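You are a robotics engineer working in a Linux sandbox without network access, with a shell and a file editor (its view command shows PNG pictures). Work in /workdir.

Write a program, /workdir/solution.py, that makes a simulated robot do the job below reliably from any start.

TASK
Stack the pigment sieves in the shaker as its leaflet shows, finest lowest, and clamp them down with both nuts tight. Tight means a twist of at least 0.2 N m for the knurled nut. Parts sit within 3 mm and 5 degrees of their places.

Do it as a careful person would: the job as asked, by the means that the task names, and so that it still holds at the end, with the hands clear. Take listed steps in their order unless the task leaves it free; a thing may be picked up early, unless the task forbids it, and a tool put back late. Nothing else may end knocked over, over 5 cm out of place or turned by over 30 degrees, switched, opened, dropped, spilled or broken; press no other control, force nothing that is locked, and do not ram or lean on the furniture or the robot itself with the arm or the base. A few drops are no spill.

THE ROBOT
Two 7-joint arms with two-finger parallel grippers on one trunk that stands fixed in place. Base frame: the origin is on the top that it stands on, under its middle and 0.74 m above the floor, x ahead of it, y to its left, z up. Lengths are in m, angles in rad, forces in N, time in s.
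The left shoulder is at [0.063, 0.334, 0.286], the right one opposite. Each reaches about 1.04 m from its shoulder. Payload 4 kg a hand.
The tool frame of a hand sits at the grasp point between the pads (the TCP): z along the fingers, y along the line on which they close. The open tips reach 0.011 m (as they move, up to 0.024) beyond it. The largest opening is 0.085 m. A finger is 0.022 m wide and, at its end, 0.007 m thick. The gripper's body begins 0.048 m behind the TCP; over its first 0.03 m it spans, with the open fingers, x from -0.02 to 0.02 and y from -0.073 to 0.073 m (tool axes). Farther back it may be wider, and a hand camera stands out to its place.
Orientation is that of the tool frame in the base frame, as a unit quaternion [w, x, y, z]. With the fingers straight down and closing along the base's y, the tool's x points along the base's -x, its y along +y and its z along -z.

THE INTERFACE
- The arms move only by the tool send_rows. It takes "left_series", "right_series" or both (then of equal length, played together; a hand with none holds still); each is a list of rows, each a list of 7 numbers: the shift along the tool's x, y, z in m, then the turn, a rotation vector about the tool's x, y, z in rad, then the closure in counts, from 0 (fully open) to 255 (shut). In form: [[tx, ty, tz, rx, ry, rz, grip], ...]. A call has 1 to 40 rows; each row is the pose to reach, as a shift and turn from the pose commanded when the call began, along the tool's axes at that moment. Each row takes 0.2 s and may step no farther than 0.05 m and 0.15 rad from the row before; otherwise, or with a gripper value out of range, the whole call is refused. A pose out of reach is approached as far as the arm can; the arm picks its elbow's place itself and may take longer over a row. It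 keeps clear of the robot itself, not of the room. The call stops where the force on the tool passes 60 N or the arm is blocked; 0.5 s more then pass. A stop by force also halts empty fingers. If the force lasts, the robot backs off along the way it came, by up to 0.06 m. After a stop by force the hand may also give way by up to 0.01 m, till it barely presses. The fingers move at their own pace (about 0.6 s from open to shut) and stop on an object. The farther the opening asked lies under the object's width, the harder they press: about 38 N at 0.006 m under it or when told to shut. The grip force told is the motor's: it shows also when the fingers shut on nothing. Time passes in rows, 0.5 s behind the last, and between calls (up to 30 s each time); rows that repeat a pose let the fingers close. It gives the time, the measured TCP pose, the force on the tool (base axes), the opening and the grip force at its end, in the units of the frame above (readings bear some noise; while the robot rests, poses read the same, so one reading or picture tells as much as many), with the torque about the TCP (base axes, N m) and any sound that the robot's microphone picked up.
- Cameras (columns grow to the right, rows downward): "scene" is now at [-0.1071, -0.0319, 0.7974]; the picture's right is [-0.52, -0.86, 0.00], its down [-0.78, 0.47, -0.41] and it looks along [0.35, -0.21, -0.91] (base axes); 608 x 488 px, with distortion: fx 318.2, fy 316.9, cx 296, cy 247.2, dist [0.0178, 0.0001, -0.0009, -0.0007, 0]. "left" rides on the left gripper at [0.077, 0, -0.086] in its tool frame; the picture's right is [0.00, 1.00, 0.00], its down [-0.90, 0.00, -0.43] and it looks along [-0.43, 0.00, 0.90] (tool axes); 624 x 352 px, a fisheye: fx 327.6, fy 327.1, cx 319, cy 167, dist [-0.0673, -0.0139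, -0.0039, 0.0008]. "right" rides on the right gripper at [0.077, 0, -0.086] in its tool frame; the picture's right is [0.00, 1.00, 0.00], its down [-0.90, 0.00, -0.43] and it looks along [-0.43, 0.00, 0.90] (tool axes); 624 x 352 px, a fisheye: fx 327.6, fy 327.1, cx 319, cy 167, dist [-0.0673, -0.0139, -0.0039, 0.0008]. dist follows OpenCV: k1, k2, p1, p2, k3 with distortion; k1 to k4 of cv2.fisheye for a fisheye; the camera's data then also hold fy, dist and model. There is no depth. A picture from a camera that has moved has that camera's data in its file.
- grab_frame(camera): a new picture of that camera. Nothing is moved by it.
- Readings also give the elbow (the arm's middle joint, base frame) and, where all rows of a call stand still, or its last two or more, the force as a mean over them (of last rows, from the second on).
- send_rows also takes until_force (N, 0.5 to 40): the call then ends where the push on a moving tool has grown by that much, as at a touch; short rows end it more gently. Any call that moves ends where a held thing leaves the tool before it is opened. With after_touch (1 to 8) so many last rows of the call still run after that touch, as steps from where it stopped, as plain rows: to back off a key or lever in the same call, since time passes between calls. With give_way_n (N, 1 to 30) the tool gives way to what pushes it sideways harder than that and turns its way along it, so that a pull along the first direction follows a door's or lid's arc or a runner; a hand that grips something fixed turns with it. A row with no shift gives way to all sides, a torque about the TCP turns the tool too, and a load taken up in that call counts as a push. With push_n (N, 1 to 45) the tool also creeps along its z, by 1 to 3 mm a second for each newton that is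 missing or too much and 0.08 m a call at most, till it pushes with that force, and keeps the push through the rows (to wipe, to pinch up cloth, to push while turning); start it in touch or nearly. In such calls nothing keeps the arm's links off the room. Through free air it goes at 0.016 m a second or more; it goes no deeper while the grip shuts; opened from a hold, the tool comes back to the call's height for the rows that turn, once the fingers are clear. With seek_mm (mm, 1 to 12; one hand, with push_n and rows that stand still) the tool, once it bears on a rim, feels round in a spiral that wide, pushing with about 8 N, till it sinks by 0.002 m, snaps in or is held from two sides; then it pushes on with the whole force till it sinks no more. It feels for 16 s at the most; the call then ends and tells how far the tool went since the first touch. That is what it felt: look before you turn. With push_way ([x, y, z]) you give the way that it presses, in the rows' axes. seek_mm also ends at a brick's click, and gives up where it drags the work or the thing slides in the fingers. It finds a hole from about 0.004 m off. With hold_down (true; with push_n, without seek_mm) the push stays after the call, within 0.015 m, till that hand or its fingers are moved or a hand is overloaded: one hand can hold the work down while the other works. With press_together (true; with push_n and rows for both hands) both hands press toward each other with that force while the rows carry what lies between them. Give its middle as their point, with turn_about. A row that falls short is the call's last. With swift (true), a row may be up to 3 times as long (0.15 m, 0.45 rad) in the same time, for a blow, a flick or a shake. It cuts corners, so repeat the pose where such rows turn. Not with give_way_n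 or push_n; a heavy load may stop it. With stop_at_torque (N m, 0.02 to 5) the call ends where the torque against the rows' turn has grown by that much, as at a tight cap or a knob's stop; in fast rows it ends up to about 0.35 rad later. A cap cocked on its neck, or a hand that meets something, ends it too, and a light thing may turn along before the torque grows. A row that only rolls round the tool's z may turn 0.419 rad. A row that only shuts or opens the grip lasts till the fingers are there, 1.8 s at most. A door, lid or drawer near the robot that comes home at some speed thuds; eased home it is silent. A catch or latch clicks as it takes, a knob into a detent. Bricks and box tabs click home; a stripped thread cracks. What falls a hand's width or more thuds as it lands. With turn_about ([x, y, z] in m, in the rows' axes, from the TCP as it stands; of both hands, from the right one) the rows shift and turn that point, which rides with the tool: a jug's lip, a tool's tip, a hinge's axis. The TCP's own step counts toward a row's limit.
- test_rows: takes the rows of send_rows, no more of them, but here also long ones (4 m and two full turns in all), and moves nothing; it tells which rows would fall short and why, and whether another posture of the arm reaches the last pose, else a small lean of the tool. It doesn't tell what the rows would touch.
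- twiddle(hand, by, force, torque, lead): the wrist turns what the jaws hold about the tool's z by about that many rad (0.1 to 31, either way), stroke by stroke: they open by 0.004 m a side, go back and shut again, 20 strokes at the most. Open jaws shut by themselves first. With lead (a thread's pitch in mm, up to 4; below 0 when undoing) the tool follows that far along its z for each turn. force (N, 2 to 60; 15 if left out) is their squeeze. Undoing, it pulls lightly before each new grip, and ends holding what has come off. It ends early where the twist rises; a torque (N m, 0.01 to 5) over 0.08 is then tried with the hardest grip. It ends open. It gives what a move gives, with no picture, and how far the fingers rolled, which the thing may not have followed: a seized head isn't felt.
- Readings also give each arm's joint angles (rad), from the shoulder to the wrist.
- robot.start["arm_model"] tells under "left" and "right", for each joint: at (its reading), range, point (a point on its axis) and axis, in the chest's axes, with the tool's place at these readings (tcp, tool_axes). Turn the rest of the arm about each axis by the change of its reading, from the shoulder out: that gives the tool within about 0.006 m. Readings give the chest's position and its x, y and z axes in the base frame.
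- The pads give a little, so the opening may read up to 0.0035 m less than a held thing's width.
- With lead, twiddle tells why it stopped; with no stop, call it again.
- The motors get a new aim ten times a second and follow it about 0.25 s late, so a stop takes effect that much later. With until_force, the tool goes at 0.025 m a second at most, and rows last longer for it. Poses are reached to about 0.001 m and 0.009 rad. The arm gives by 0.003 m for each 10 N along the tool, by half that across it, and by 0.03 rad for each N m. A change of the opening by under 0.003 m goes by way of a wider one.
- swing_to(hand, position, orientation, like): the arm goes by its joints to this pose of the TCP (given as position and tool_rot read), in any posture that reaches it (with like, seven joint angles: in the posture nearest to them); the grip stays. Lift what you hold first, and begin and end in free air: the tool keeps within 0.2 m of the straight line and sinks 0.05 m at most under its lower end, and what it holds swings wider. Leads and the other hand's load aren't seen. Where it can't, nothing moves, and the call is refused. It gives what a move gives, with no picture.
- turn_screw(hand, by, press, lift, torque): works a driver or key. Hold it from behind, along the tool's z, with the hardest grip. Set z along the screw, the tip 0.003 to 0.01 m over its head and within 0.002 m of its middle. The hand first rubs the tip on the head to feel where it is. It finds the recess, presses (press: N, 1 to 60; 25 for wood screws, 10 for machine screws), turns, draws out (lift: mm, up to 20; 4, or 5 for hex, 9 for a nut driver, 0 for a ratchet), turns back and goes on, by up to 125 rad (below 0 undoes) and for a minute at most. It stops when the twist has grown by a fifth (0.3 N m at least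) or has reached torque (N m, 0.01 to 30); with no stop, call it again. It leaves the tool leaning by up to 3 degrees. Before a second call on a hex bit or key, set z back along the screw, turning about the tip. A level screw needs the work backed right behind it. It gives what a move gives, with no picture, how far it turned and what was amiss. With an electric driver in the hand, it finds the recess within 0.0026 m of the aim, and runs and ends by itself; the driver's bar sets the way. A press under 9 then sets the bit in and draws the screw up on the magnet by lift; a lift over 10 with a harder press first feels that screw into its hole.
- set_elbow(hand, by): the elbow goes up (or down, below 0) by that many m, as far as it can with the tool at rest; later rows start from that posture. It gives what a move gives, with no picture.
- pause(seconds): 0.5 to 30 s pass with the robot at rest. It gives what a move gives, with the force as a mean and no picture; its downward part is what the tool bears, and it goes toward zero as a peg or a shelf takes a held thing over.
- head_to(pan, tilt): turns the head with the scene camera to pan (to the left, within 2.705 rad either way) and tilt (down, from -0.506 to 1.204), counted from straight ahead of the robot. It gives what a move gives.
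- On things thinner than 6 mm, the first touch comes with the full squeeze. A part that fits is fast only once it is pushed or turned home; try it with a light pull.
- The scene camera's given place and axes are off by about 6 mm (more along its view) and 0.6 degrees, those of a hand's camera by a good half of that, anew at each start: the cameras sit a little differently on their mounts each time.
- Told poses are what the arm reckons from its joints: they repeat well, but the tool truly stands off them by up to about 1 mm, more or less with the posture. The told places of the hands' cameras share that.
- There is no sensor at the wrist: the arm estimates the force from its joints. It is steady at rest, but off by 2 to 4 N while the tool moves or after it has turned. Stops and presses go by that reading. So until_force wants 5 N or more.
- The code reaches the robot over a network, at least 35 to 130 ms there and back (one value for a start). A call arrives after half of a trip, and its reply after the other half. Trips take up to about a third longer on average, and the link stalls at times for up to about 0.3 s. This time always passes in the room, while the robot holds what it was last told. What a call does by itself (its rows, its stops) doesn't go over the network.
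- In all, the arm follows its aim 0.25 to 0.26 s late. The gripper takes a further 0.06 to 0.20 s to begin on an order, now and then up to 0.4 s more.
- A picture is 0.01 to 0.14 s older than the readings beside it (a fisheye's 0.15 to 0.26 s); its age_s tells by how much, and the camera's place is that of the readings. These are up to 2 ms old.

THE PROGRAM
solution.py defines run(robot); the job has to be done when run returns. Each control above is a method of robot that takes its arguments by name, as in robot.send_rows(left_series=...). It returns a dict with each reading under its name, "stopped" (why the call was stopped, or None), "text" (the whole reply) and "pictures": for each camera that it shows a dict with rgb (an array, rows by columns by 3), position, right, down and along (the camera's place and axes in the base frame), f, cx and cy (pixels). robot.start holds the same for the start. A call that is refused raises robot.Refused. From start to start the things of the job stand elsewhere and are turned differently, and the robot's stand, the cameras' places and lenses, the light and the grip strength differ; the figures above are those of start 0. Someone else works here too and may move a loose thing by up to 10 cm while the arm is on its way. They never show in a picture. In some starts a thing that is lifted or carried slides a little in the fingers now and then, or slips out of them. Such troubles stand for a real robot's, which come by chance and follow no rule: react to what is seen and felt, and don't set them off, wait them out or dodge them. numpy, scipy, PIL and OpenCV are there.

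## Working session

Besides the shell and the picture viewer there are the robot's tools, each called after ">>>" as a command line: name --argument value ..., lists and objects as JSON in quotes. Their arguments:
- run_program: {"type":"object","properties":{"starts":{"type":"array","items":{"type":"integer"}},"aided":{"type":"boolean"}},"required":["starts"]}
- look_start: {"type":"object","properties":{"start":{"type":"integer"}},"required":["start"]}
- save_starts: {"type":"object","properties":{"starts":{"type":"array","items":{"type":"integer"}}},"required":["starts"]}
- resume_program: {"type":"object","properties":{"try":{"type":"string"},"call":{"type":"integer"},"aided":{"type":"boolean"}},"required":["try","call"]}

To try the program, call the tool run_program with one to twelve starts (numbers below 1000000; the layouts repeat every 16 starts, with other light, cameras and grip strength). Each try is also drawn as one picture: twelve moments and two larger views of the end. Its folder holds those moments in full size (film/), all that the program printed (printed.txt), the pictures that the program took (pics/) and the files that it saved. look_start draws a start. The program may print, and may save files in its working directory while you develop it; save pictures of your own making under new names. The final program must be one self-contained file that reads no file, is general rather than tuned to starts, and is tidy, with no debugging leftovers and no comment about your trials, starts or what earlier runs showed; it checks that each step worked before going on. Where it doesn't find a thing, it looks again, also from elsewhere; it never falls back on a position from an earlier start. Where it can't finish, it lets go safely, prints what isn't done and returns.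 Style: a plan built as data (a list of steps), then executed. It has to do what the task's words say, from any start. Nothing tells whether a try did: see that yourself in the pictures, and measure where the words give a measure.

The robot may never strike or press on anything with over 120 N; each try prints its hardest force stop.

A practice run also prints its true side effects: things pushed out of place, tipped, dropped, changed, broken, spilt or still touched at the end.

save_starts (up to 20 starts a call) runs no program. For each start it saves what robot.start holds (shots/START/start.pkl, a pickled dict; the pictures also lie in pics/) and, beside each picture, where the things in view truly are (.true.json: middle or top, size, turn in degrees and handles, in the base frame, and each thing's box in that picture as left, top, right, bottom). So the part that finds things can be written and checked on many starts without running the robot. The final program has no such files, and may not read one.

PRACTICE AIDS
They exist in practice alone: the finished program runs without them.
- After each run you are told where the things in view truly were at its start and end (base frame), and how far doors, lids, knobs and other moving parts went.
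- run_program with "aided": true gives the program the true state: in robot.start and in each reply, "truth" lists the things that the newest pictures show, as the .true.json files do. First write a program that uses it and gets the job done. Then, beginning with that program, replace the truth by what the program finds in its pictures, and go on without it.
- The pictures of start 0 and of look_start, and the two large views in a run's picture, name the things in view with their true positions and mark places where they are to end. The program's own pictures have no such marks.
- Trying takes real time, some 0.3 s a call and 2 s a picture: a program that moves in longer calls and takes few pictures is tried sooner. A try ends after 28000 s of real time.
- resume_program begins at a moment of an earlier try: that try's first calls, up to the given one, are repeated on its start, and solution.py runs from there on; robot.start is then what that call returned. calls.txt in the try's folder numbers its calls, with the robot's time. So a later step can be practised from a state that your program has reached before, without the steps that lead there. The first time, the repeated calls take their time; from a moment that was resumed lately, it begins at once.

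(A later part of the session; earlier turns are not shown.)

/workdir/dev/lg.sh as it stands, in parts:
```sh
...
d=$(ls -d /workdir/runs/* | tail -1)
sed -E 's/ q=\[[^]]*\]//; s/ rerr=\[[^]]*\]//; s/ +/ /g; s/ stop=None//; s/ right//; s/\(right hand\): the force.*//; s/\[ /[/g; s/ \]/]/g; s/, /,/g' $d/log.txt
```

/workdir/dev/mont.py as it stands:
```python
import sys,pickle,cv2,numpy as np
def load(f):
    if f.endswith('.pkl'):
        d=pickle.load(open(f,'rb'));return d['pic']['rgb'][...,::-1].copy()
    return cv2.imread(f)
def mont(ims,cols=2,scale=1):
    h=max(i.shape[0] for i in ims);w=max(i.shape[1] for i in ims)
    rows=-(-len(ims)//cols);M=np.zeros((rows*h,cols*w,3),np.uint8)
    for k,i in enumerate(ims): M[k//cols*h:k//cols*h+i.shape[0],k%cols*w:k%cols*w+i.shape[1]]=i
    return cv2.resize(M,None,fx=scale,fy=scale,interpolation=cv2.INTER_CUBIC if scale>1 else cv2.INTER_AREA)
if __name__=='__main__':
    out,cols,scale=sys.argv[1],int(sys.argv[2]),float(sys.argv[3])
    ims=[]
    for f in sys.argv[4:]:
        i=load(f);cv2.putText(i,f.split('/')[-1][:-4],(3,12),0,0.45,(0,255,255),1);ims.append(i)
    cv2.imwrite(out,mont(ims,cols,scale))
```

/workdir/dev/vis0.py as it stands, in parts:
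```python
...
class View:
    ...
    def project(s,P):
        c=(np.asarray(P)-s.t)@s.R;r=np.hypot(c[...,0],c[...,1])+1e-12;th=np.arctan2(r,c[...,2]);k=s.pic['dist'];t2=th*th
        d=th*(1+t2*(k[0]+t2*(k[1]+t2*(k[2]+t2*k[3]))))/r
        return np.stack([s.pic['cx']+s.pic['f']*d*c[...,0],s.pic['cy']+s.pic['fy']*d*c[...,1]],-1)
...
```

View /workdir/v/leaf.png

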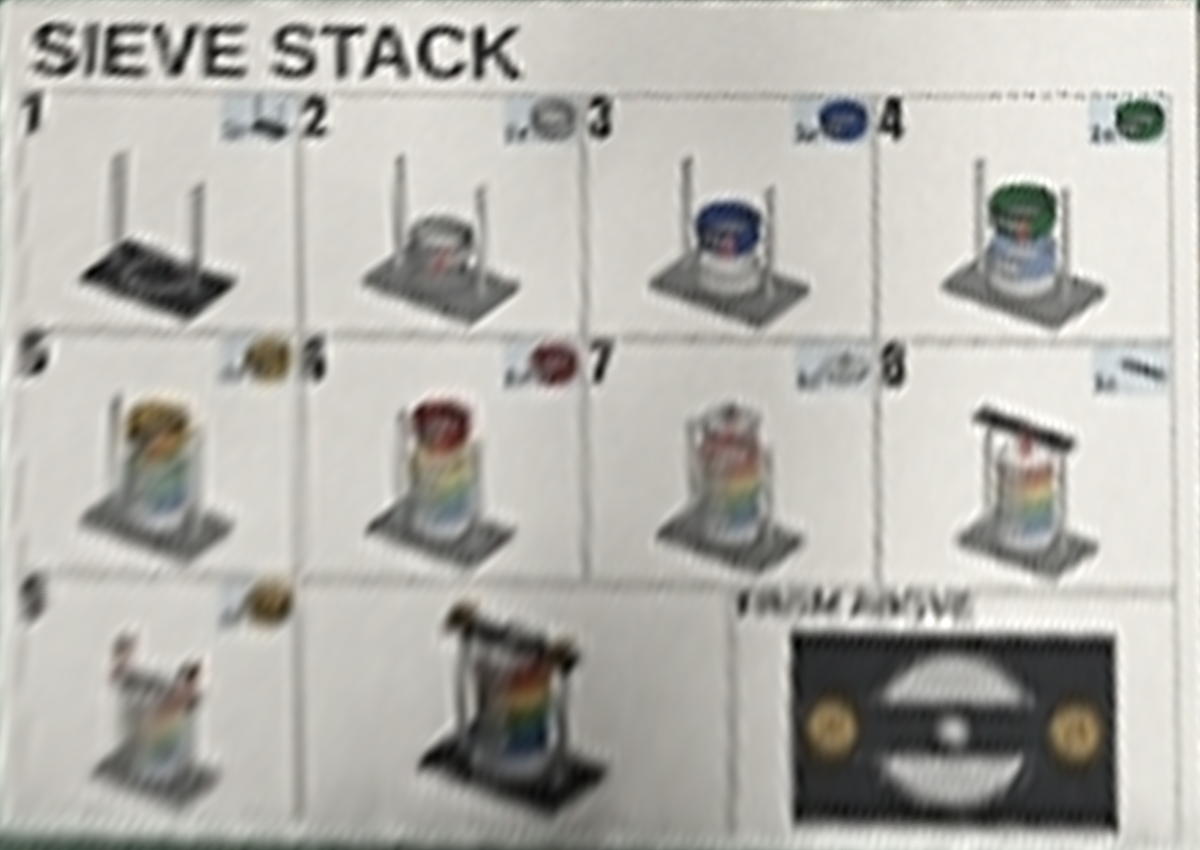

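```bash
cd /workdir && python -c "
import json;d=json.load(open('shots/0/pics/000_scene.true.json'));
for t in d['things']: print(t)"; python dev/mont.py v/a.png 2 1.2 runs/003_start0/{leaf1,side,side2,sideL,sideNut,sideR}.pkl
```

```text
{'name': 'catch pan', 'centre': [0.206, -0.085, 0.026], 'size': [0.076, 0.076, 0.034], 'yaw': 90.0, 'tilt': 0, 'foot_top_z': [0.009, 0.043], 'box': [239, 252, 270, 282]}
{'name': 'test sieve', 'centre': [0.321, -0.575, 0.026], 'size': [0.076, 0.076, 0.034], 'yaw': 112.0, 'tilt': 0, 'foot_top_z': [0.009, 0.043], 'box': [366, 144, 393, 170]}
{'name': 'test sieve', 'centre': [0.261, -0.19, 0.026], 'size': [0.076, 0.076, 0.034], 'yaw': 77.0, 'tilt': 0, 'foot_top_z': [0.009, 0.043], 'box': [264, 218, 293, 246]}
{'name': 'test sieve', 'centre': [0.241, -0.475, 0.026], 'size': [0.076, 0.076, 0.034], 'yaw': 103.0, 'tilt': 0, 'foot_top_z': [0.009, 0.043], 'box': [354, 177, 382, 204]}
{'name': 'test sieve', 'centre': [0.336, -0.09, 0.026], 'size': [0.076, 0.076, 0.034], 'yaw': 68.0, 'tilt': 0, 'foot_top_z': [0.009, 0.043], 'box': [218, 214, 248, 243]}
{'name': 'sieve cover', 'centre': [0.201, -0.575, 0.026], 'size': [0.076, 0.076, 0.034], 'yaw': 90.0, 'tilt': 0, 'foot_top_z': [0.009, 0.043], 'box': [389, 177, 408, 191]}
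{'name': 'clamp bar', 'centre': [0.416, -0.33, 0.023], 'size': [0.15, 0.028, 0.008], 'yaw': 90.0, 'tilt': 0, 'foot_top_z': [0.019, 0.027], 'box': [269, 157, 316, 187]}
{'name': 'knurled nut', 'centre': [0.391, -0.474, 0.017], 'size': [0.026, 0.026, 0.015], 'yaw': -90.0, 'tilt': 0, 'foot_top_z': [0.009, 0.024], 'box': [334, 154, 342, 162]}
{'name': 'knurled nut', 'centre': [0.391, -0.186, 0.017], 'size': [0.026, 0.026, 0.015], 'yaw': -90.0, 'tilt': 0, 'foot_top_z': [0.009, 0.024], 'box': [251, 196, 260, 205]}
{'name': 'painting t-shirt', 'centre': [0.312, -0.774, 0.038], 'corners': [[0.426, -0.724, 0.015], [0.37, -0.678, 0.04], [0.214, -0.844, 0.008], [0.258, -0.873, 0.011]], 'top_z': 0.121, 'own_corners': [[0.32, -0.854, 0.006], [0.309, -0.782, 0.005], [0.41, -0.725, 0.005], [0.236, -0.829, 0.005]], 'lies_open': 0.2, 'neck': [0.336, -0.686, 0.012], 'box': [440, 112, 468, 158]}
{'name': 'basket', 'centre': [0.321, -0.778, 0.035], 'size': [0.28, 0.22, 0.07], 'yaw': 0.0, 'tilt': 0, 'foot_top_z': [0.0, 0.07], 'box': [376, 100, 493, 177]}
{'name': 'sieve shaker base', 'centre': [0.271, -0.33, 0.094], 'size': [0.16, 0.1, 0.169], 'yaw': 90.0, 'tilt': 0, 'foot_top_z': [0.009, 0.179], 'box': [287, 162, 352, 235]}
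{'name': 'sieve board', 'centre': [0.301, -0.33, 0.01], 'size': [0.62, 0.33, 0.019], 'yaw': 90.0, 'tilt': 0, 'foot_top_z': [0.0, 0.019], 'box': [192, 122, 435, 305]}
{'name': 'empty paint tube', 'centre': [0.211, 0.098, 0.045], 'size': [0.02, 0.02, 0.082], 'yaw': 90.0, 'tilt': 0, 'foot_top_z': [0.004, 0.086], 'box': [176, 292, 192, 306]}
```

View /workdir/v/a.png

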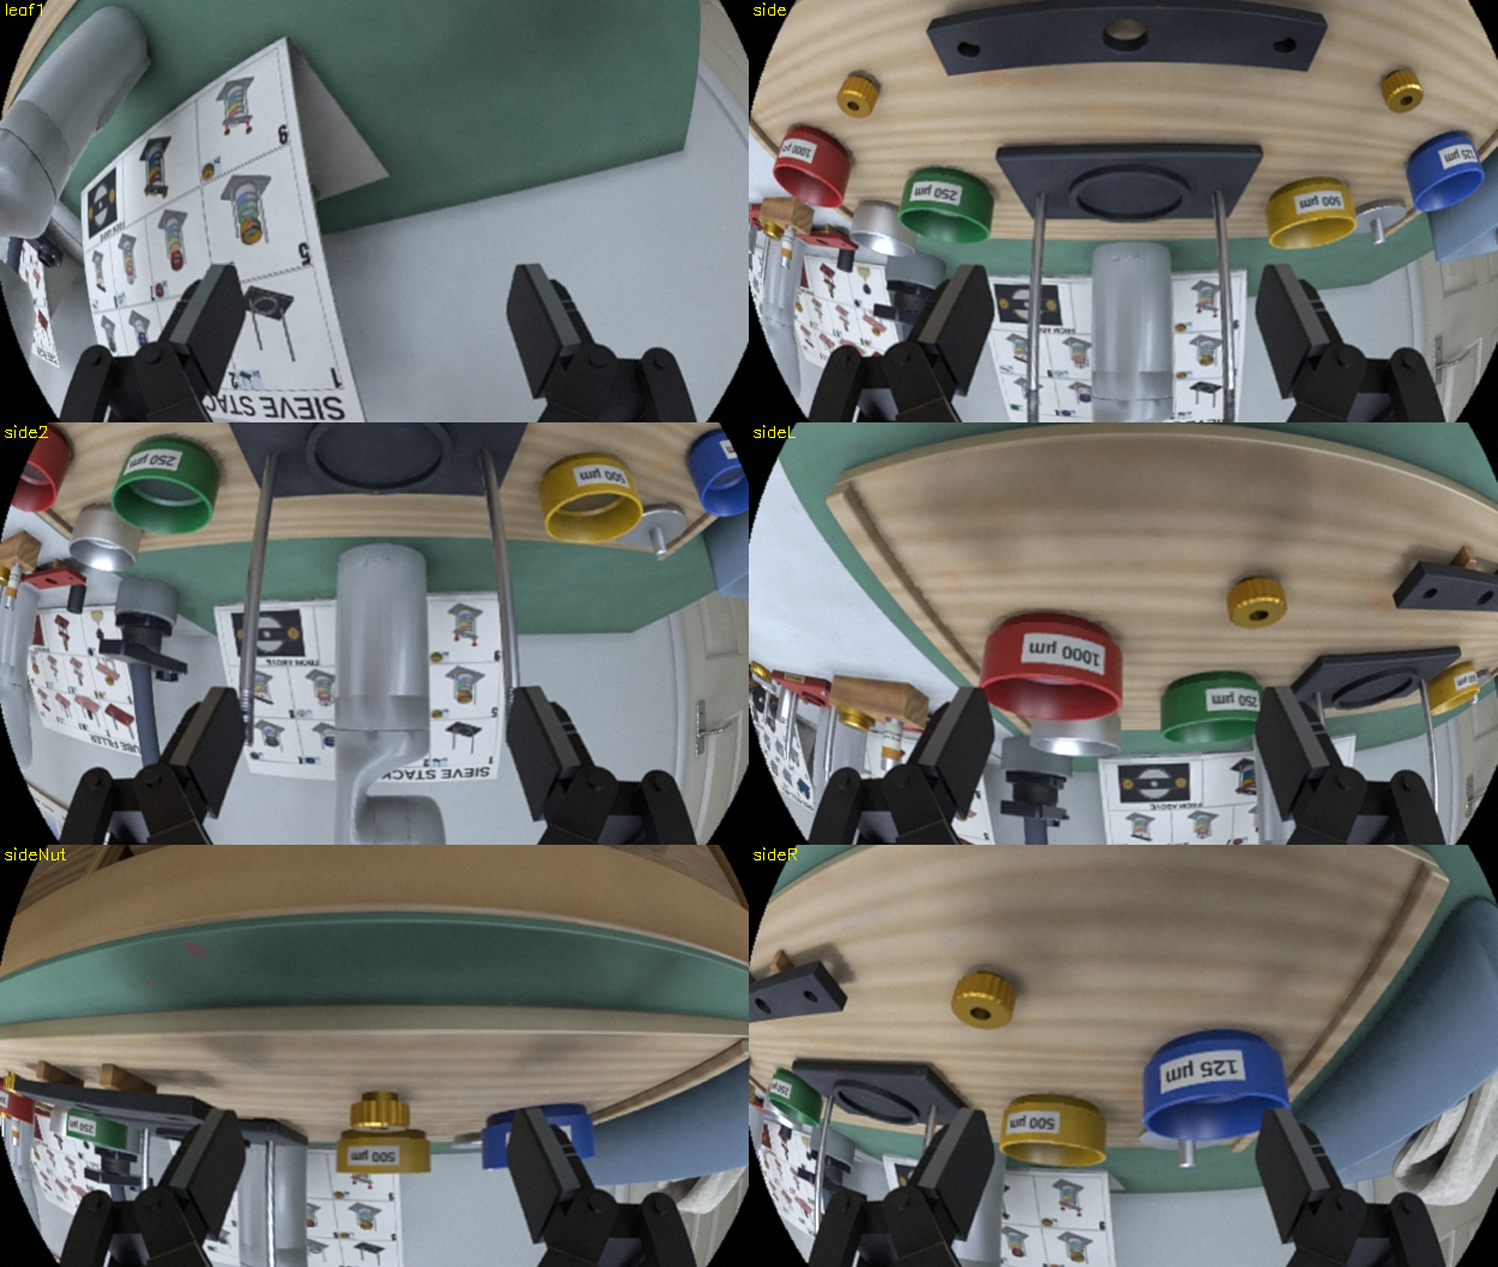

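```bash
cd /workdir && python dev/mont.py v/a.png 2 1.1 runs/011_start{19,25,27,39,42,43,49,58}/03_survey180.pkl; python - <<'E'
import pickle
d=pickle.load(open('/workdir/runs/011_start58/35_nutL_pre.pkl','rb'))
for t in d['truth']: print({k:v for k,v in t.items() if k in('name','centre','yaw','tilt','foot_top_z')})
print(d['p'],{k:v for k,v in d['pic'].items() if k!='rgb'})
S=pickle.load(open('/workdir/shots/5/start.pkl','rb'));print(S.keys());print(S['arm_model']['right'])
E
```

```text
{'name': 'catch pan', 'centre': [0.27, -0.33, 0.038], 'yaw': 89.0, 'tilt': 0, 'foot_top_z': [0.021, 0.055]}
{'name': 'test sieve', 'centre': [0.271, -0.33, 0.064], 'yaw': 111.0, 'tilt': 0, 'foot_top_z': [0.047, 0.081]}
{'name': 'test sieve', 'centre': [0.271, -0.33, 0.09], 'yaw': 78.0, 'tilt': 0, 'foot_top_z': [0.073, 0.107]}
{'name': 'test sieve', 'centre': [0.271, -0.33, 0.116], 'yaw': 103.0, 'tilt': 0, 'foot_top_z': [0.099, 0.133]}
{'name': 'test sieve', 'centre': [0.271, -0.33, 0.142], 'yaw': 69.0, 'tilt': 0, 'foot_top_z': [0.125, 0.159]}
{'name': 'sieve cover', 'centre': [0.272, -0.33, 0.169], 'yaw': 90.0, 'tilt': 0, 'foot_top_z': [0.152, 0.186]}
{'name': 'clamp bar', 'centre': [0.272, -0.331, 0.166], 'yaw': 90.0, 'tilt': 0, 'foot_top_z': [0.162, 0.17]}
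{'name': 'knurled nut', 'centre': [0.391, -0.474, 0.017], 'yaw': -90.0, 'tilt': 0, 'foot_top_z': [0.009, 0.024]}
{'name': 'knurled nut', 'centre': [0.271, -0.27, 0.213], 'yaw': -90.0, 'tilt': 1, 'foot_top_z': [0.205, 0.221]}
{'name': 'sieve shaker base', 'centre': [0.271, -0.33, 0.094], 'yaw': 90.0, 'tilt': 0, 'foot_top_z': [0.009, 0.179]}
{'name': 'sieve board', 'centre': [0.301, -0.33, 0.01], 'yaw': 90.0, 'tilt': 0, 'foot_top_z': [0.0, 0.019]}
{'name': 'brass nozzle', 'centre': [0.211, 0.158, 0.029], 'yaw': 90.0, 'tilt': 0, 'foot_top_z': [0.008, 0.049]}
{'name': 'empty paint tube', 'centre': [0.211, 0.098, 0.045], 'yaw': 90.0, 'tilt': 0, 'foot_top_z': [0.004, 0.086]}
{'name': 'leaflet', 'centre': [-0.128, -0.338, 0.133], 'yaw': 94.0, 'tilt': 0, 'foot_top_z': [0.0, 0.265]}
[ 0.2716 -0.2703  0.2317] {'position': array([ 0.3481, -0.2702,  0.3182]), 'right': array([-0.001 , -1.    ,  0.0013]), 'down': array([-0.9019,  0.0015,  0.4319]), 'along': array([-4.319e-01, -7.000e-04, -9.019e-01]), 'f': 327.6, 'cx': 319.0, 'cy': 167.0, 'fy': 327.1, 'dist': array([-0.0673, -0.0139, -0.0039,  0.0008]), 'model': 'fisheye', 'age_s': 0.237}
dict_keys(['stopped', 'text', 'time_s', 'left_position', 'left_tool_rot', 'left_contact_force', 'left_torque', 'left_opening', 'left_gripper_force', 'left_joint angles', 'left_elbow', 'right_position', 'right_tool_rot', 'right_contact_force', 'right_torque', 'right_opening', 'right_gripper_force', 'right_joint angles', 'right_elbow', 'chest position', 'chest axes', 'head pan, tilt', 'pictures', 'arm_model'])
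{'at': [0.8313, 0.15743, 1.2891, 1.61548, -0.15307, 1.48231, -2.67699], 'range': [[-3.05433, 3.05433], [-2.19911, 2.19911], [-3.05433, 3.05433], [0.03491, 2.53073], [-3.05433, 3.05433], [-2.04204, 2.04204], [-3.05433, 3.05433]], 'point': [[0.06, -0.33, -0.1283], [0.064, -0.3336, 0.0], [0.0909, -0.3135, 0.2078], [0.1159, -0.2835, 0.4146], [0.304, -0.3715, 0.3954], [0.3983, -0.4189, 0.3861], [0.3985, -0.4186, 0.2187]], 'axis': [[0.0, 0.0, 1.0], [-0.7388, 0.6739, 0.0], [-0.1057, -0.1158, -0.9876], [0.4339, 0.8883, -0.1506], [-0.8891, 0.4492, 0.0877], [0.451, 0.8925, 0.0014], [-0.0012, -0.0009, 1.0]], 'slides': [False, False, False, False, False, False, False], 'tcp': [0.3987, -0.4185, 0.0766], 'tool_axes': [[-1.0, 0.0032, -0.0012], [0.0032, 1.0, 0.0009], [0.0012, 0.0009, -1.0]]}
```

View /workdir/v/a.png

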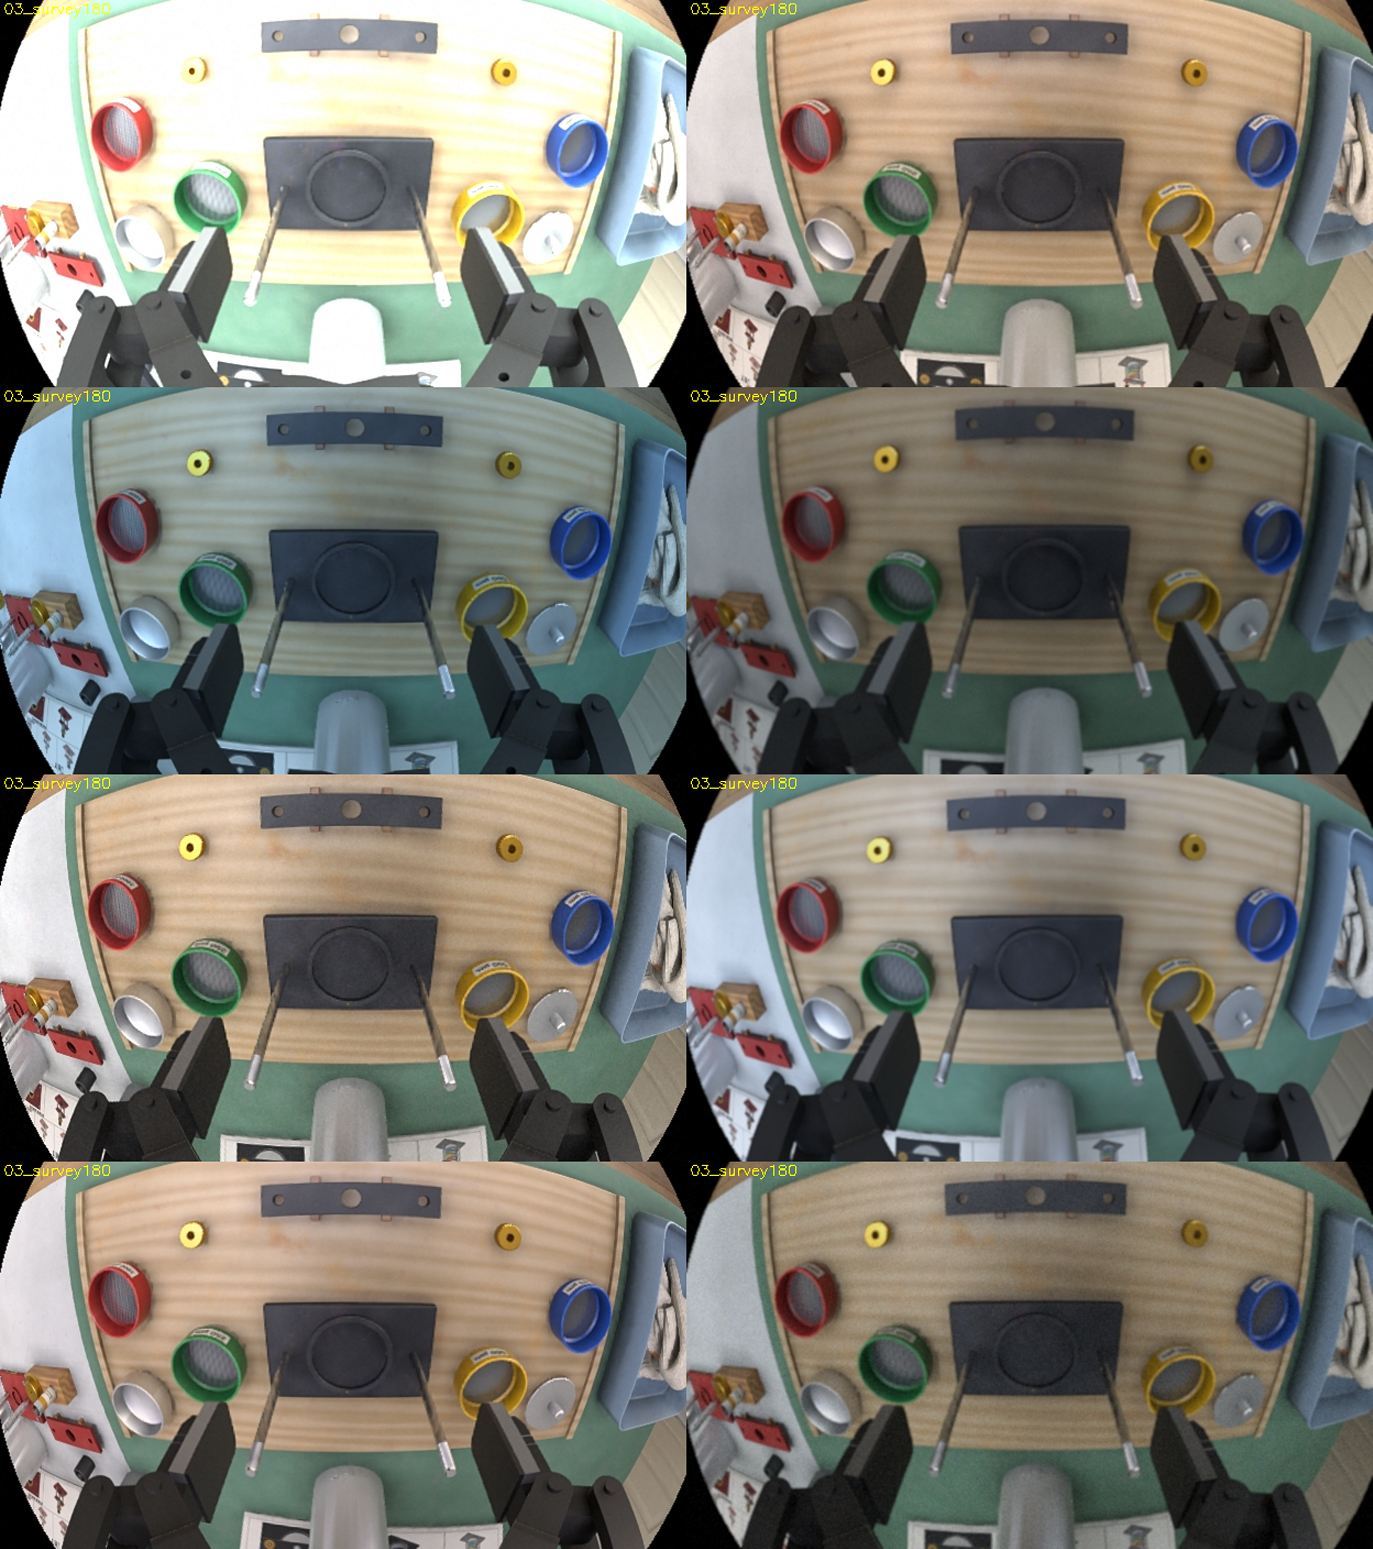

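```bash
cd /workdir/dev && cat > t1.py <<'E'
from vis0 import *
import glob
np.set_printoptions(precision=2,suppress=True,linewidth=200)
def stats(v):
    im=v.rgb.astype(float)
    reg=np.concatenate([im[280:345,100:175].reshape(-1,3),im[280:345,460:535].reshape(-1,3)])
    sm=cv2.GaussianBlur(im,(0,0),2)
    g=np.concatenate([sm[280:345,100:175].reshape(-1,3),sm[280:345,460:535].reshape(-1,3)]).sum(1)
    f=reg[(g<np.percentile(g,55))&(g>np.percentile(g,10))].mean(0)
    X,Y=np.meshgrid(np.arange(.15,.45,.004),np.arange(-.62,-.04,.004))
    uv=v.project(np.stack([X,Y,0*X+.009],-1)).reshape(-1,2);ok=(uv[:,0]>40)&(uv[:,0]<580)&(uv[:,1]>2)&(uv[:,1]<200)
    w=np.median(im[uv[ok,1].astype(int),uv[ok,0].astype(int)],0) if ok.sum()>1500 else np.ones(3)*np.nan
    return f,w
for s in (19,25,27,39,42,43,49,58):
    for f in sorted(glob.glob(f'../runs/011_start{s}/0[13]*.pkl')):
        F,W=stats(load(f));print(s,F,W,F/F[1],W/W[1],(W/W[1])/(F/F[1]))
for s in range(0,60,3):
    v=View(pickle.load(open(f'../shots/{s}/start.pkl','rb'))['pictures']['right']);F,W=stats(v);print(s,F,W,F/F[1],W/W[1],(W/W[1])/(F/F[1]))
E
python t1.py
```

```text
19 [58.74 61.32 59.48] [254. 253. 218.] [0.96 1.   0.97] [1.   1.   0.86] [1.05 1.   0.89]
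19 [73.68 75.82 75.5 ] [254. 253. 218.] [0.97 1.   1.  ] [1.   1.   0.86] [1.03 1.   0.87]
25 [34.88 32.85 30.08] [187. 160. 130.] [1.06 1.   0.92] [1.17 1.   0.81] [1.1  1.   0.89]
25 [42.21 38.9  36.18] [182. 152. 122.] [1.09 1.   0.93] [1.2 1.  0.8] [1.1  1.   0.86]
27 [18.   25.04 29.27] [124. 136. 132.] [0.72 1.   1.17] [0.91 1.   0.97] [1.27 1.   0.83]
27 [21.01 27.83 32.92] [121. 130. 123.] [0.75 1.   1.18] [0.93 1.   0.95] [1.23 1.   0.8 ]
39 [19.42 21.7  22.09] [110. 103.  87.] [0.9  1.   1.02] [1.07 1.   0.84] [1.19 1.   0.83]
39 [23.18 25.19 26.67] [104.  94.  79.] [0.92 1.   1.06] [1.11 1.   0.84] [1.2  1.   0.79]
42 [32.28 32.   30.54] [174. 153. 129.] [1.01 1.   0.95] [1.14 1.   0.84] [1.13 1.   0.88]
42 [39.06 37.48 36.14] [175. 151. 123.] [1.04 1.   0.96] [1.16 1.   0.81] [1.11 1.   0.84]
43 [25.4  28.16 30.44] [147. 141. 134.] [0.9  1.   1.08] [1.04 1.   0.95] [1.16 1.   0.88]
43 [27.55 29.4  32.26] [147. 138. 126.] [0.94 1.   1.1 ] [1.07 1.   0.91] [1.14 1.   0.83]
49 [34.91 33.76 33.08] [187. 162. 139.] [1.03 1.   0.98] [1.15 1.   0.86] [1.12 1.   0.88]
49 [39.38 36.68 35.4 ] [174. 148. 123.] [1.07 1.   0.97] [1.18 1.   0.83] [1.1  1.   0.86]
58 [22.52 23.43 22.39] [138. 126. 108.] [0.96 1.   0.96] [1.1  1.   0.86] [1.14 1.   0.9 ]
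58 [24.68 24.68 23.99] [133. 119.  97.] [1.   1.   0.97] [1.12 1.   0.82] [1.12 1.   0.84]
0 [26.68 27.86 28.84] [183. 169. 151.] [0.96 1.   1.04] [1.08 1.   0.89] [1.13 1.   0.86]
3 [27.7  27.64 27.22] [155. 138. 118.] [1.   1.   0.98] [1.12 1.   0.86] [1.12 1.   0.87]
6 [31.   32.39 33.05] [169. 155. 136.] [0.96 1.   1.02] [1.09 1.   0.88] [1.14 1.   0.86]
9 [29.65 29.19 28.52] [211.5 190.  165. ] [1.02 1.   0.98] [1.11 1.   0.87] [1.1  1.   0.89]
12 [27.99 27.23 26.95] [171. 150. 131.] [1.03 1.   0.99] [1.14 1.   0.87] [1.11 1.   0.88]
15 [26.6  28.37 29.37] [154. 142. 124.] [0.94 1.   1.04] [1.08 1.   0.87] [1.16 1.   0.84]
18 [21.18 21.5  21.54] [177. 162. 142.] [0.99 1.   1.  ] [1.09 1.   0.88] [1.11 1.   0.87]
21 [24.47 25.93 24.78] [159. 147. 122.] [0.94 1.   0.96] [1.08 1.   0.83] [1.15 1.   0.87]
24 [21.47 22.53 22.09] [167. 154. 131.] [0.95 1.   0.98] [1.08 1.   0.85] [1.14 1.   0.87]
27 [20.62 27.87 32.36] [148. 162. 156.] [0.74 1.   1.16] [0.91 1.   0.96] [1.23 1.   0.83]
30 [38.86 37.74 36.15] [212. 185. 156.] [1.03 1.   0.96] [1.15 1.   0.84] [1.11 1.   0.88]
33 [26.3  26.37 26.82] [155. 136. 120.] [1.   1.   1.02] [1.14 1.   0.88] [1.14 1.   0.87]
36 [27.2  27.83 29.18] [171. 153. 136.] [0.98 1.   1.05] [1.12 1.   0.89] [1.14 1.   0.85]
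39 [18.35 20.17 20.56] [120. 110.  93.] [0.91 1.   1.02] [1.09 1.   0.85] [1.2  1.   0.83]
42 [34.38 32.96 31.09] [215. 187. 158.] [1.04 1.   0.94] [1.15 1.   0.84] [1.1 1.  0.9]
45 [32.69 35.56 35.8 ] [181. 174. 154.] [0.92 1.   1.01] [1.04 1.   0.89] [1.13 1.   0.88]
48 [33.95 33.39 30.96] [186. 164. 137.] [1.02 1.   0.93] [1.13 1.   0.84] [1.12 1.   0.9 ]
51 [33.36 33.32 33.41] [205. 183. 160.] [1. 1. 1.] [1.12 1.   0.87] [1.12 1.   0.87]
54 [26.81 28.2  28.65] [159. 145. 123.] [0.95 1.   1.02] [1.1  1.   0.85] [1.15 1.   0.84]
57 [23.06 24.24 24.09] [142. 131. 113.] [0.95 1.   0.99] [1.08 1.   0.86] [1.14 1.   0.87]
```

```bash
cd /workdir && cat runs/011_start{25,43,27}/printed.txt | cut -c1-200 | head -40; sed -E 's/ err=.* q=/ q=/; s/ +/ /g; s/ right//; s/stop=None//' runs/011_start58/log.txt | awk 'NR<8 || NR%9==0' | cut -c1-150 | head -40; python - <<'E'
import pickle,numpy as np
np.set_printoptions(precision=2,suppress=True,linewidth=200)
for s in range(0,20):
    S=pickle.load(open(f'/workdir/shots/{s}/start.pkl','rb'));print(s,np.array(S['right_position']),np.array(S['right_joint angles']),np.array(S['left_position']),np.array(S['left_joint angles']))
E
```

```text
[37.2] pan SLID leg 4 [-0.2 -0.5 10.9] tilt 0
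blue MISSED
blue MISSED
blue MISSED
blue seek [ 38.3 -63.9  61.6]
[91.5] blue_after: MOVED blue [ 0.271 -0.33   0.038] [0.321, -0.575, 0.026] 112.0 0
[99.7] green_above: MOVED pan [ 0.271 -0.329  0.038] [0.263, -0.324, 0.038] 84.0 0
[99.7] green_above: MOVED base [ 0.271 -0.33   0.094] [0.263, -0.325, 0.094] 84.0 0
[117.0] green_after: MOVED green [ 0.263 -0.325  0.09 ] [0.263, -0.324, 0.064] 78.0 0
[138.7] yellow SLID leg 4 [0.3 0.2 7.5] tilt 0
[145.7] yellow_after: MOVED yellow [ 0.263 -0.325  0.116] [0.263, -0.325, 0.095] 97.0 9
[158.7] red SLID leg 0 [-1.1 -0.  10.3] tilt 1
[171.4] red_after: MOVED yellow [ 0.263 -0.325  0.095] [0.263, -0.324, 0.09] 94.0 0
[171.4] red_after: MOVED red [ 0.263 -0.325  0.142] [0.264, -0.326, 0.121] 66.0 14
[199.0] cover_after: MOVED cover [ 0.263 -0.325  0.169] [0.26, -0.324, 0.152] 89.0 20
bar seek [ 0.7 -0.3 16.5]
[240.2] bar_after: MOVED bar [ 0.263 -0.325  0.166] [0.263, -0.327, 0.183] 89.0 0
[262.6] nutL_after: MOVED bar [ 0.263 -0.327  0.183] [0.181, -0.27, 0.019] 40.0 9
[262.6] nutL_after: MOVED nutL [ 0.263  -0.265   0.1845] [0.068, -0.251, 0.008] -49.0 0
[286.4] nutR_after: MOVED nutR [ 0.263  -0.385   0.1845] [0.343, -0.395, 0.017] -166.0 180
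[37.4] pan SLID leg 4 [-0.7 -0.4  3.8] tilt 0
green MISSED
green MISSED
green MISSED
green seek [14.7 25.  30.2]
[123.2] green_after: MOVED green [ 0.271 -0.33   0.064] [0.261, -0.19, 0.026] 77.0 0
[150.2] yellow_after: MOVED yellow [ 0.271 -0.33   0.116] [0.27, -0.33, 0.095] 103.0 8
[176.8] red_after: MOVED yellow [ 0.27  -0.33   0.095] [0.271, -0.33, 0.09] 103.0 0
[176.8] red_after: MOVED red [ 0.271 -0.33   0.142] [0.272, -0.33, 0.121] 66.0 13
[204.0] cover_after: MOVED cover [ 0.271 -0.33   0.169] [0.267, -0.328, 0.152] 89.0 25
bar seek [-0.1  0.3  6.5]
[239.1] bar_after: MOVED bar [ 0.271 -0.33   0.166] [0.271, -0.329, 0.171] 90.0 12
[250.6] nutL SLID leg 0 [  2.9 -49.7  65. ] tilt 180
[251.4] nutL DROPPED leg 1 after 3.0s at [ 0.3909 -0.1857  0.1006] from [ 0.3908 -0.1861  0.0356] stopped in row 1 (
[253.8] nutL_lost: MOVED nutL [ 0.3909 -0.1857  0.    ] [0.394, -0.136, 0.017] 79.0 180
GIVE UP
blue MISSED
blue MISSED
blue MISSED
blue seek [ 40.5 -68.5  72.8]
t=2.7 left p=[0.4204 0.2495 0.3601] q=[0.082, 0.141, -0.159, 1.536, 0.023, 1.466, 2.901] 
t=5.6 p=[ 0.2696 -0.3303 0.24 ] q=[-0.328, -0.159, -0.272, 2.227, -0.045, 1.066, -3.06] 
t=10.0 p=[ 0.31 -0.3699 0.2398] q=[-0.239, -0.045, -0.072, 2.138, -0.003, 1.047, -1.398] 
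t=14.4 p=[ 0.3501 -0.3295 0.2398] q=[-0.141, 0.054, -0.145, 2.04, 0.009, 1.059, -0.007] 
t=18.8 p=[ 0.31 -0.2903 0.2397] q=[-0.068, -0.044, -0.215, 2.136, -0.005, 1.045, 1.431] 
== pan
t=21.1 p=[ 0.31 -0.2908 0.2301] q=[-0.072, -0.026, -0.209, 2.155, -0.012, 1.012, 1.447] 
t=24.3 p=[ 0.2424 -0.0852 0.1297] q=[0.464, 0.34, -0.576, 2.199, 0.295, 0.677, 0.326] 
t=39.2 p=[ 0.307 -0.3295 0.0689] q=[-0.351, 0.415, -0.442, 2.449, 0.51, 0.36, 1.025] 
t=55.4 p=[ 0.3578 -0.5749 0.0454] q=[-0.78, 0.609, -0.122, 2.047, 0.148, 0.494, -1.023] 
t=69.6 p=[ 0.3065 -0.3299 0.0837] q=[-0.145, 0.33, -0.169, 2.436, 0.143, 0.393, -1.721] stop=stopped in row 8 (right hand): the force on the tool chan
t=84.8 p=[ 0.2967 -0.1896 0.0464] q=[0.37, 0.492, -0.211, 2.396, 0.372, 0.278, 0.658] 
SHORT stopped in row 8 (right hand): the force on the tool changed by as much as was asked; the commanded pose now lies on the row's line, as far alon
t=113.3 p=[ 0.2776 -0.4746 0.1007] q=[-0.775, 0.295, -0.216, 2.377, 0.126, 0.48, -1.114] 
t=126.6 p=[ 0.3071 -0.3302 0.1354] q=[-0.222, 0.169, -0.244, 2.361, 0.072, 0.62, -1.655] 
t=143.3 p=[ 0.4003 -0.0897 0.1004] q=[0.185, 0.628, -0.627, 1.883, 0.501, 0.796, 0.489] 
== cover
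t=172.0 p=[ 0.3997 -0.3295 0.2163] q=[-0.367, 0.215, -0.436, 1.958, 0.11, 0.993, -0.12] 
t=183.0 p=[ 0.2705 -0.3294 0.23 ] q=[-0.438, -0.138, -0.374, 2.243, -0.058, 1.03, 0.101] 
t=198.3 p=[ 0.2709 -0.3287 0.227 ] q=[-0.354, -0.134, -0.307, 2.255, -0.047, 1.012, -1.499] 
== nutL
t=226.9 p=[ 0.4 -0.2696 0.2305] q=[-0.325, 0.23, -0.595, 1.906, 0.143, 1.052, -0.323] 
t=237.7 p=[ 0.271 -0.2702 0.23 ] q=[-0.375, -0.124, -0.564, 2.222, -0.077, 1.025, -0.145] 
t=252.4 p=[ 0.2715 -0.3901 0.2314] q=[-0.497, -0.115, -0.187, 2.227, -0.028, 1.026, 0.325] 
0 [ 0.43 -0.62  0.26] [-0.5   0.42  0.25  1.48 -0.1   1.26 -2.38] [ 0.46 -0.06  0.36] [ 0.62  0.65 -0.39  0.8   0.24  1.73  2.24]
1 [ 0.35 -0.52  0.36] [-0.21  0.08  0.41  1.61 -0.03  1.46 -2.52] [ 0.46 -0.    0.36] [ 0.49  0.55 -0.42  0.98  0.22  1.65  2.3 ]
2 [ 0.37 -0.5   0.33] [-0.02  0.12  0.56  1.67 -0.07  1.37 -2.55] [ 0.37 -0.07  0.34] [ 0.41  0.68 -1.1   1.1   0.6   1.67  1.81]
3 [ 0.42 -0.49  0.32] [ 0.22  0.26  0.83  1.6  -0.19  1.36 -2.51] [ 0.37 -0.07  0.34] [ 0.88  0.48 -0.07  1.12  0.03  1.54  2.2 ]
4 [ 0.5  -0.55  0.26] [-0.09  0.52  0.62  1.41 -0.3   1.31 -2.41] [ 0.46 -0.02  0.36] [ 0.73  0.54  0.03  0.95 -0.02  1.66  2.44]
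5 [ 0.4  -0.42  0.36] [ 0.83  0.16  1.29  1.62 -0.15  1.48 -2.68] [ 0.46 -0.05  0.36] [ 0.65  0.61 -0.25  0.84  0.14  1.7   2.3 ]
6 [ 0.42 -0.45  0.32] [ 0.39  0.21  0.89  1.66 -0.17  1.35 -2.62] [ 0.46 -0.    0.36] [ 0.59  0.52 -0.21  0.99  0.1   1.64  2.38]
7 [ 0.37 -0.53  0.34] [-0.15  0.15  0.5   1.6  -0.07  1.41 -2.48] [ 0.45 -0.08  0.33] [ 0.93  0.64  0.32  0.89 -0.19  1.63  2.45]
8 [ 0.42 -0.5   0.35] [ 0.07  0.24  0.67  1.5  -0.15  1.45 -2.54] [ 0.54 -0.04  0.29] [ 0.59  0.78 -0.17  0.76  0.12  1.61  2.44]
9 [ 0.47 -0.57  0.3 ] [-0.15  0.46  0.62  1.37 -0.26  1.4  -2.38] [ 0.45 -0.08  0.36] [ 0.85  0.65  0.14  0.75 -0.09  1.74  2.39]
10 [ 0.5  -0.54  0.25] [-0.01  0.51  0.69  1.46 -0.33  1.29 -2.41] [ 0.46 -0.03  0.36] [ 0.74  0.56  0.04  0.92 -0.02  1.67  2.43]
11 [ 0.43 -0.46  0.29] [ 0.47  0.32  1.07  1.69 -0.29  1.31 -2.48] [ 0.46 -0.03  0.36] [ 0.62  0.57 -0.23  0.92  0.12  1.67  2.34]
12 [ 0.4  -0.48  0.35] [ 0.19  0.16  0.73  1.57 -0.11  1.45 -2.59] [ 0.54 -0.09  0.26] [ 0.64  0.88 -0.28  0.66  0.21  1.62  2.33]
13 [ 0.38 -0.52  0.35] [-0.04  0.16  0.61  1.58 -0.09  1.43 -2.49] [ 0.37 -0.06  0.34] [ 0.89  0.45 -0.01  1.15  0.    1.54  2.25]
14 [ 0.37 -0.51  0.33] [-0.05  0.11  0.55  1.68 -0.06  1.36 -2.53] [ 0.46 -0.    0.36] [ 0.67  0.52 -0.04  0.99  0.02  1.64  2.44]
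15 [ 0.17 -0.66  0.32] [-0.88  0.1   0.41  1.73 -0.04  1.32 -1.85] [ 0.46 -0.05  0.36] [ 0.81  0.6   0.12  0.84 -0.07  1.7   2.42]
16 [ 0.47 -0.59  0.27] [-0.3   0.46  0.43  1.42 -0.19  1.31 -2.4 ] [ 0.54 -0.04  0.29] [ 0.58  0.78 -0.19  0.75  0.13  1.62  2.43]
17 [ 0.5  -0.54  0.28] [-0.01  0.5   0.71  1.39 -0.33  1.37 -2.42] [ 0.54 -0.    0.3 ] [ 0.5   0.71 -0.23  0.87  0.15  1.57  2.46]
18 [ 0.42 -0.46  0.35] [ 0.37  0.22  0.92  1.55 -0.18  1.45 -2.57] [ 0.46 -0.01  0.36] [ 0.57  0.53 -0.25  0.98  0.13  1.64  2.36]
19 [ 0.46 -0.56  0.29] [-0.13  0.41  0.59  1.45 -0.23  1.35 -2.42] [ 0.46 -0.03  0.36] [ 0.62  0.57 -0.23  0.91  0.12  1.67  2.34]
```

```bash
cd /workdir/dev && cat > crop.py <<'E'
import sys,cv2
from mont import load,mont
out,cols,scale=sys.argv[1],int(sys.argv[2]),float(sys.argv[3]);x0,y0,x1,y1=map(int,sys.argv[4].split(','))
cv2.imwrite(out,mont([load(f)[y0:y1,x0:x1] for f in sys.argv[5:]],cols,scale))
E
cd ..; python dev/crop.py v/a.png 4 1.5 105,60,355,320 runs/011_start{19,39,42,49}/0[5678]*.pkl
```

```text
(no output)
```

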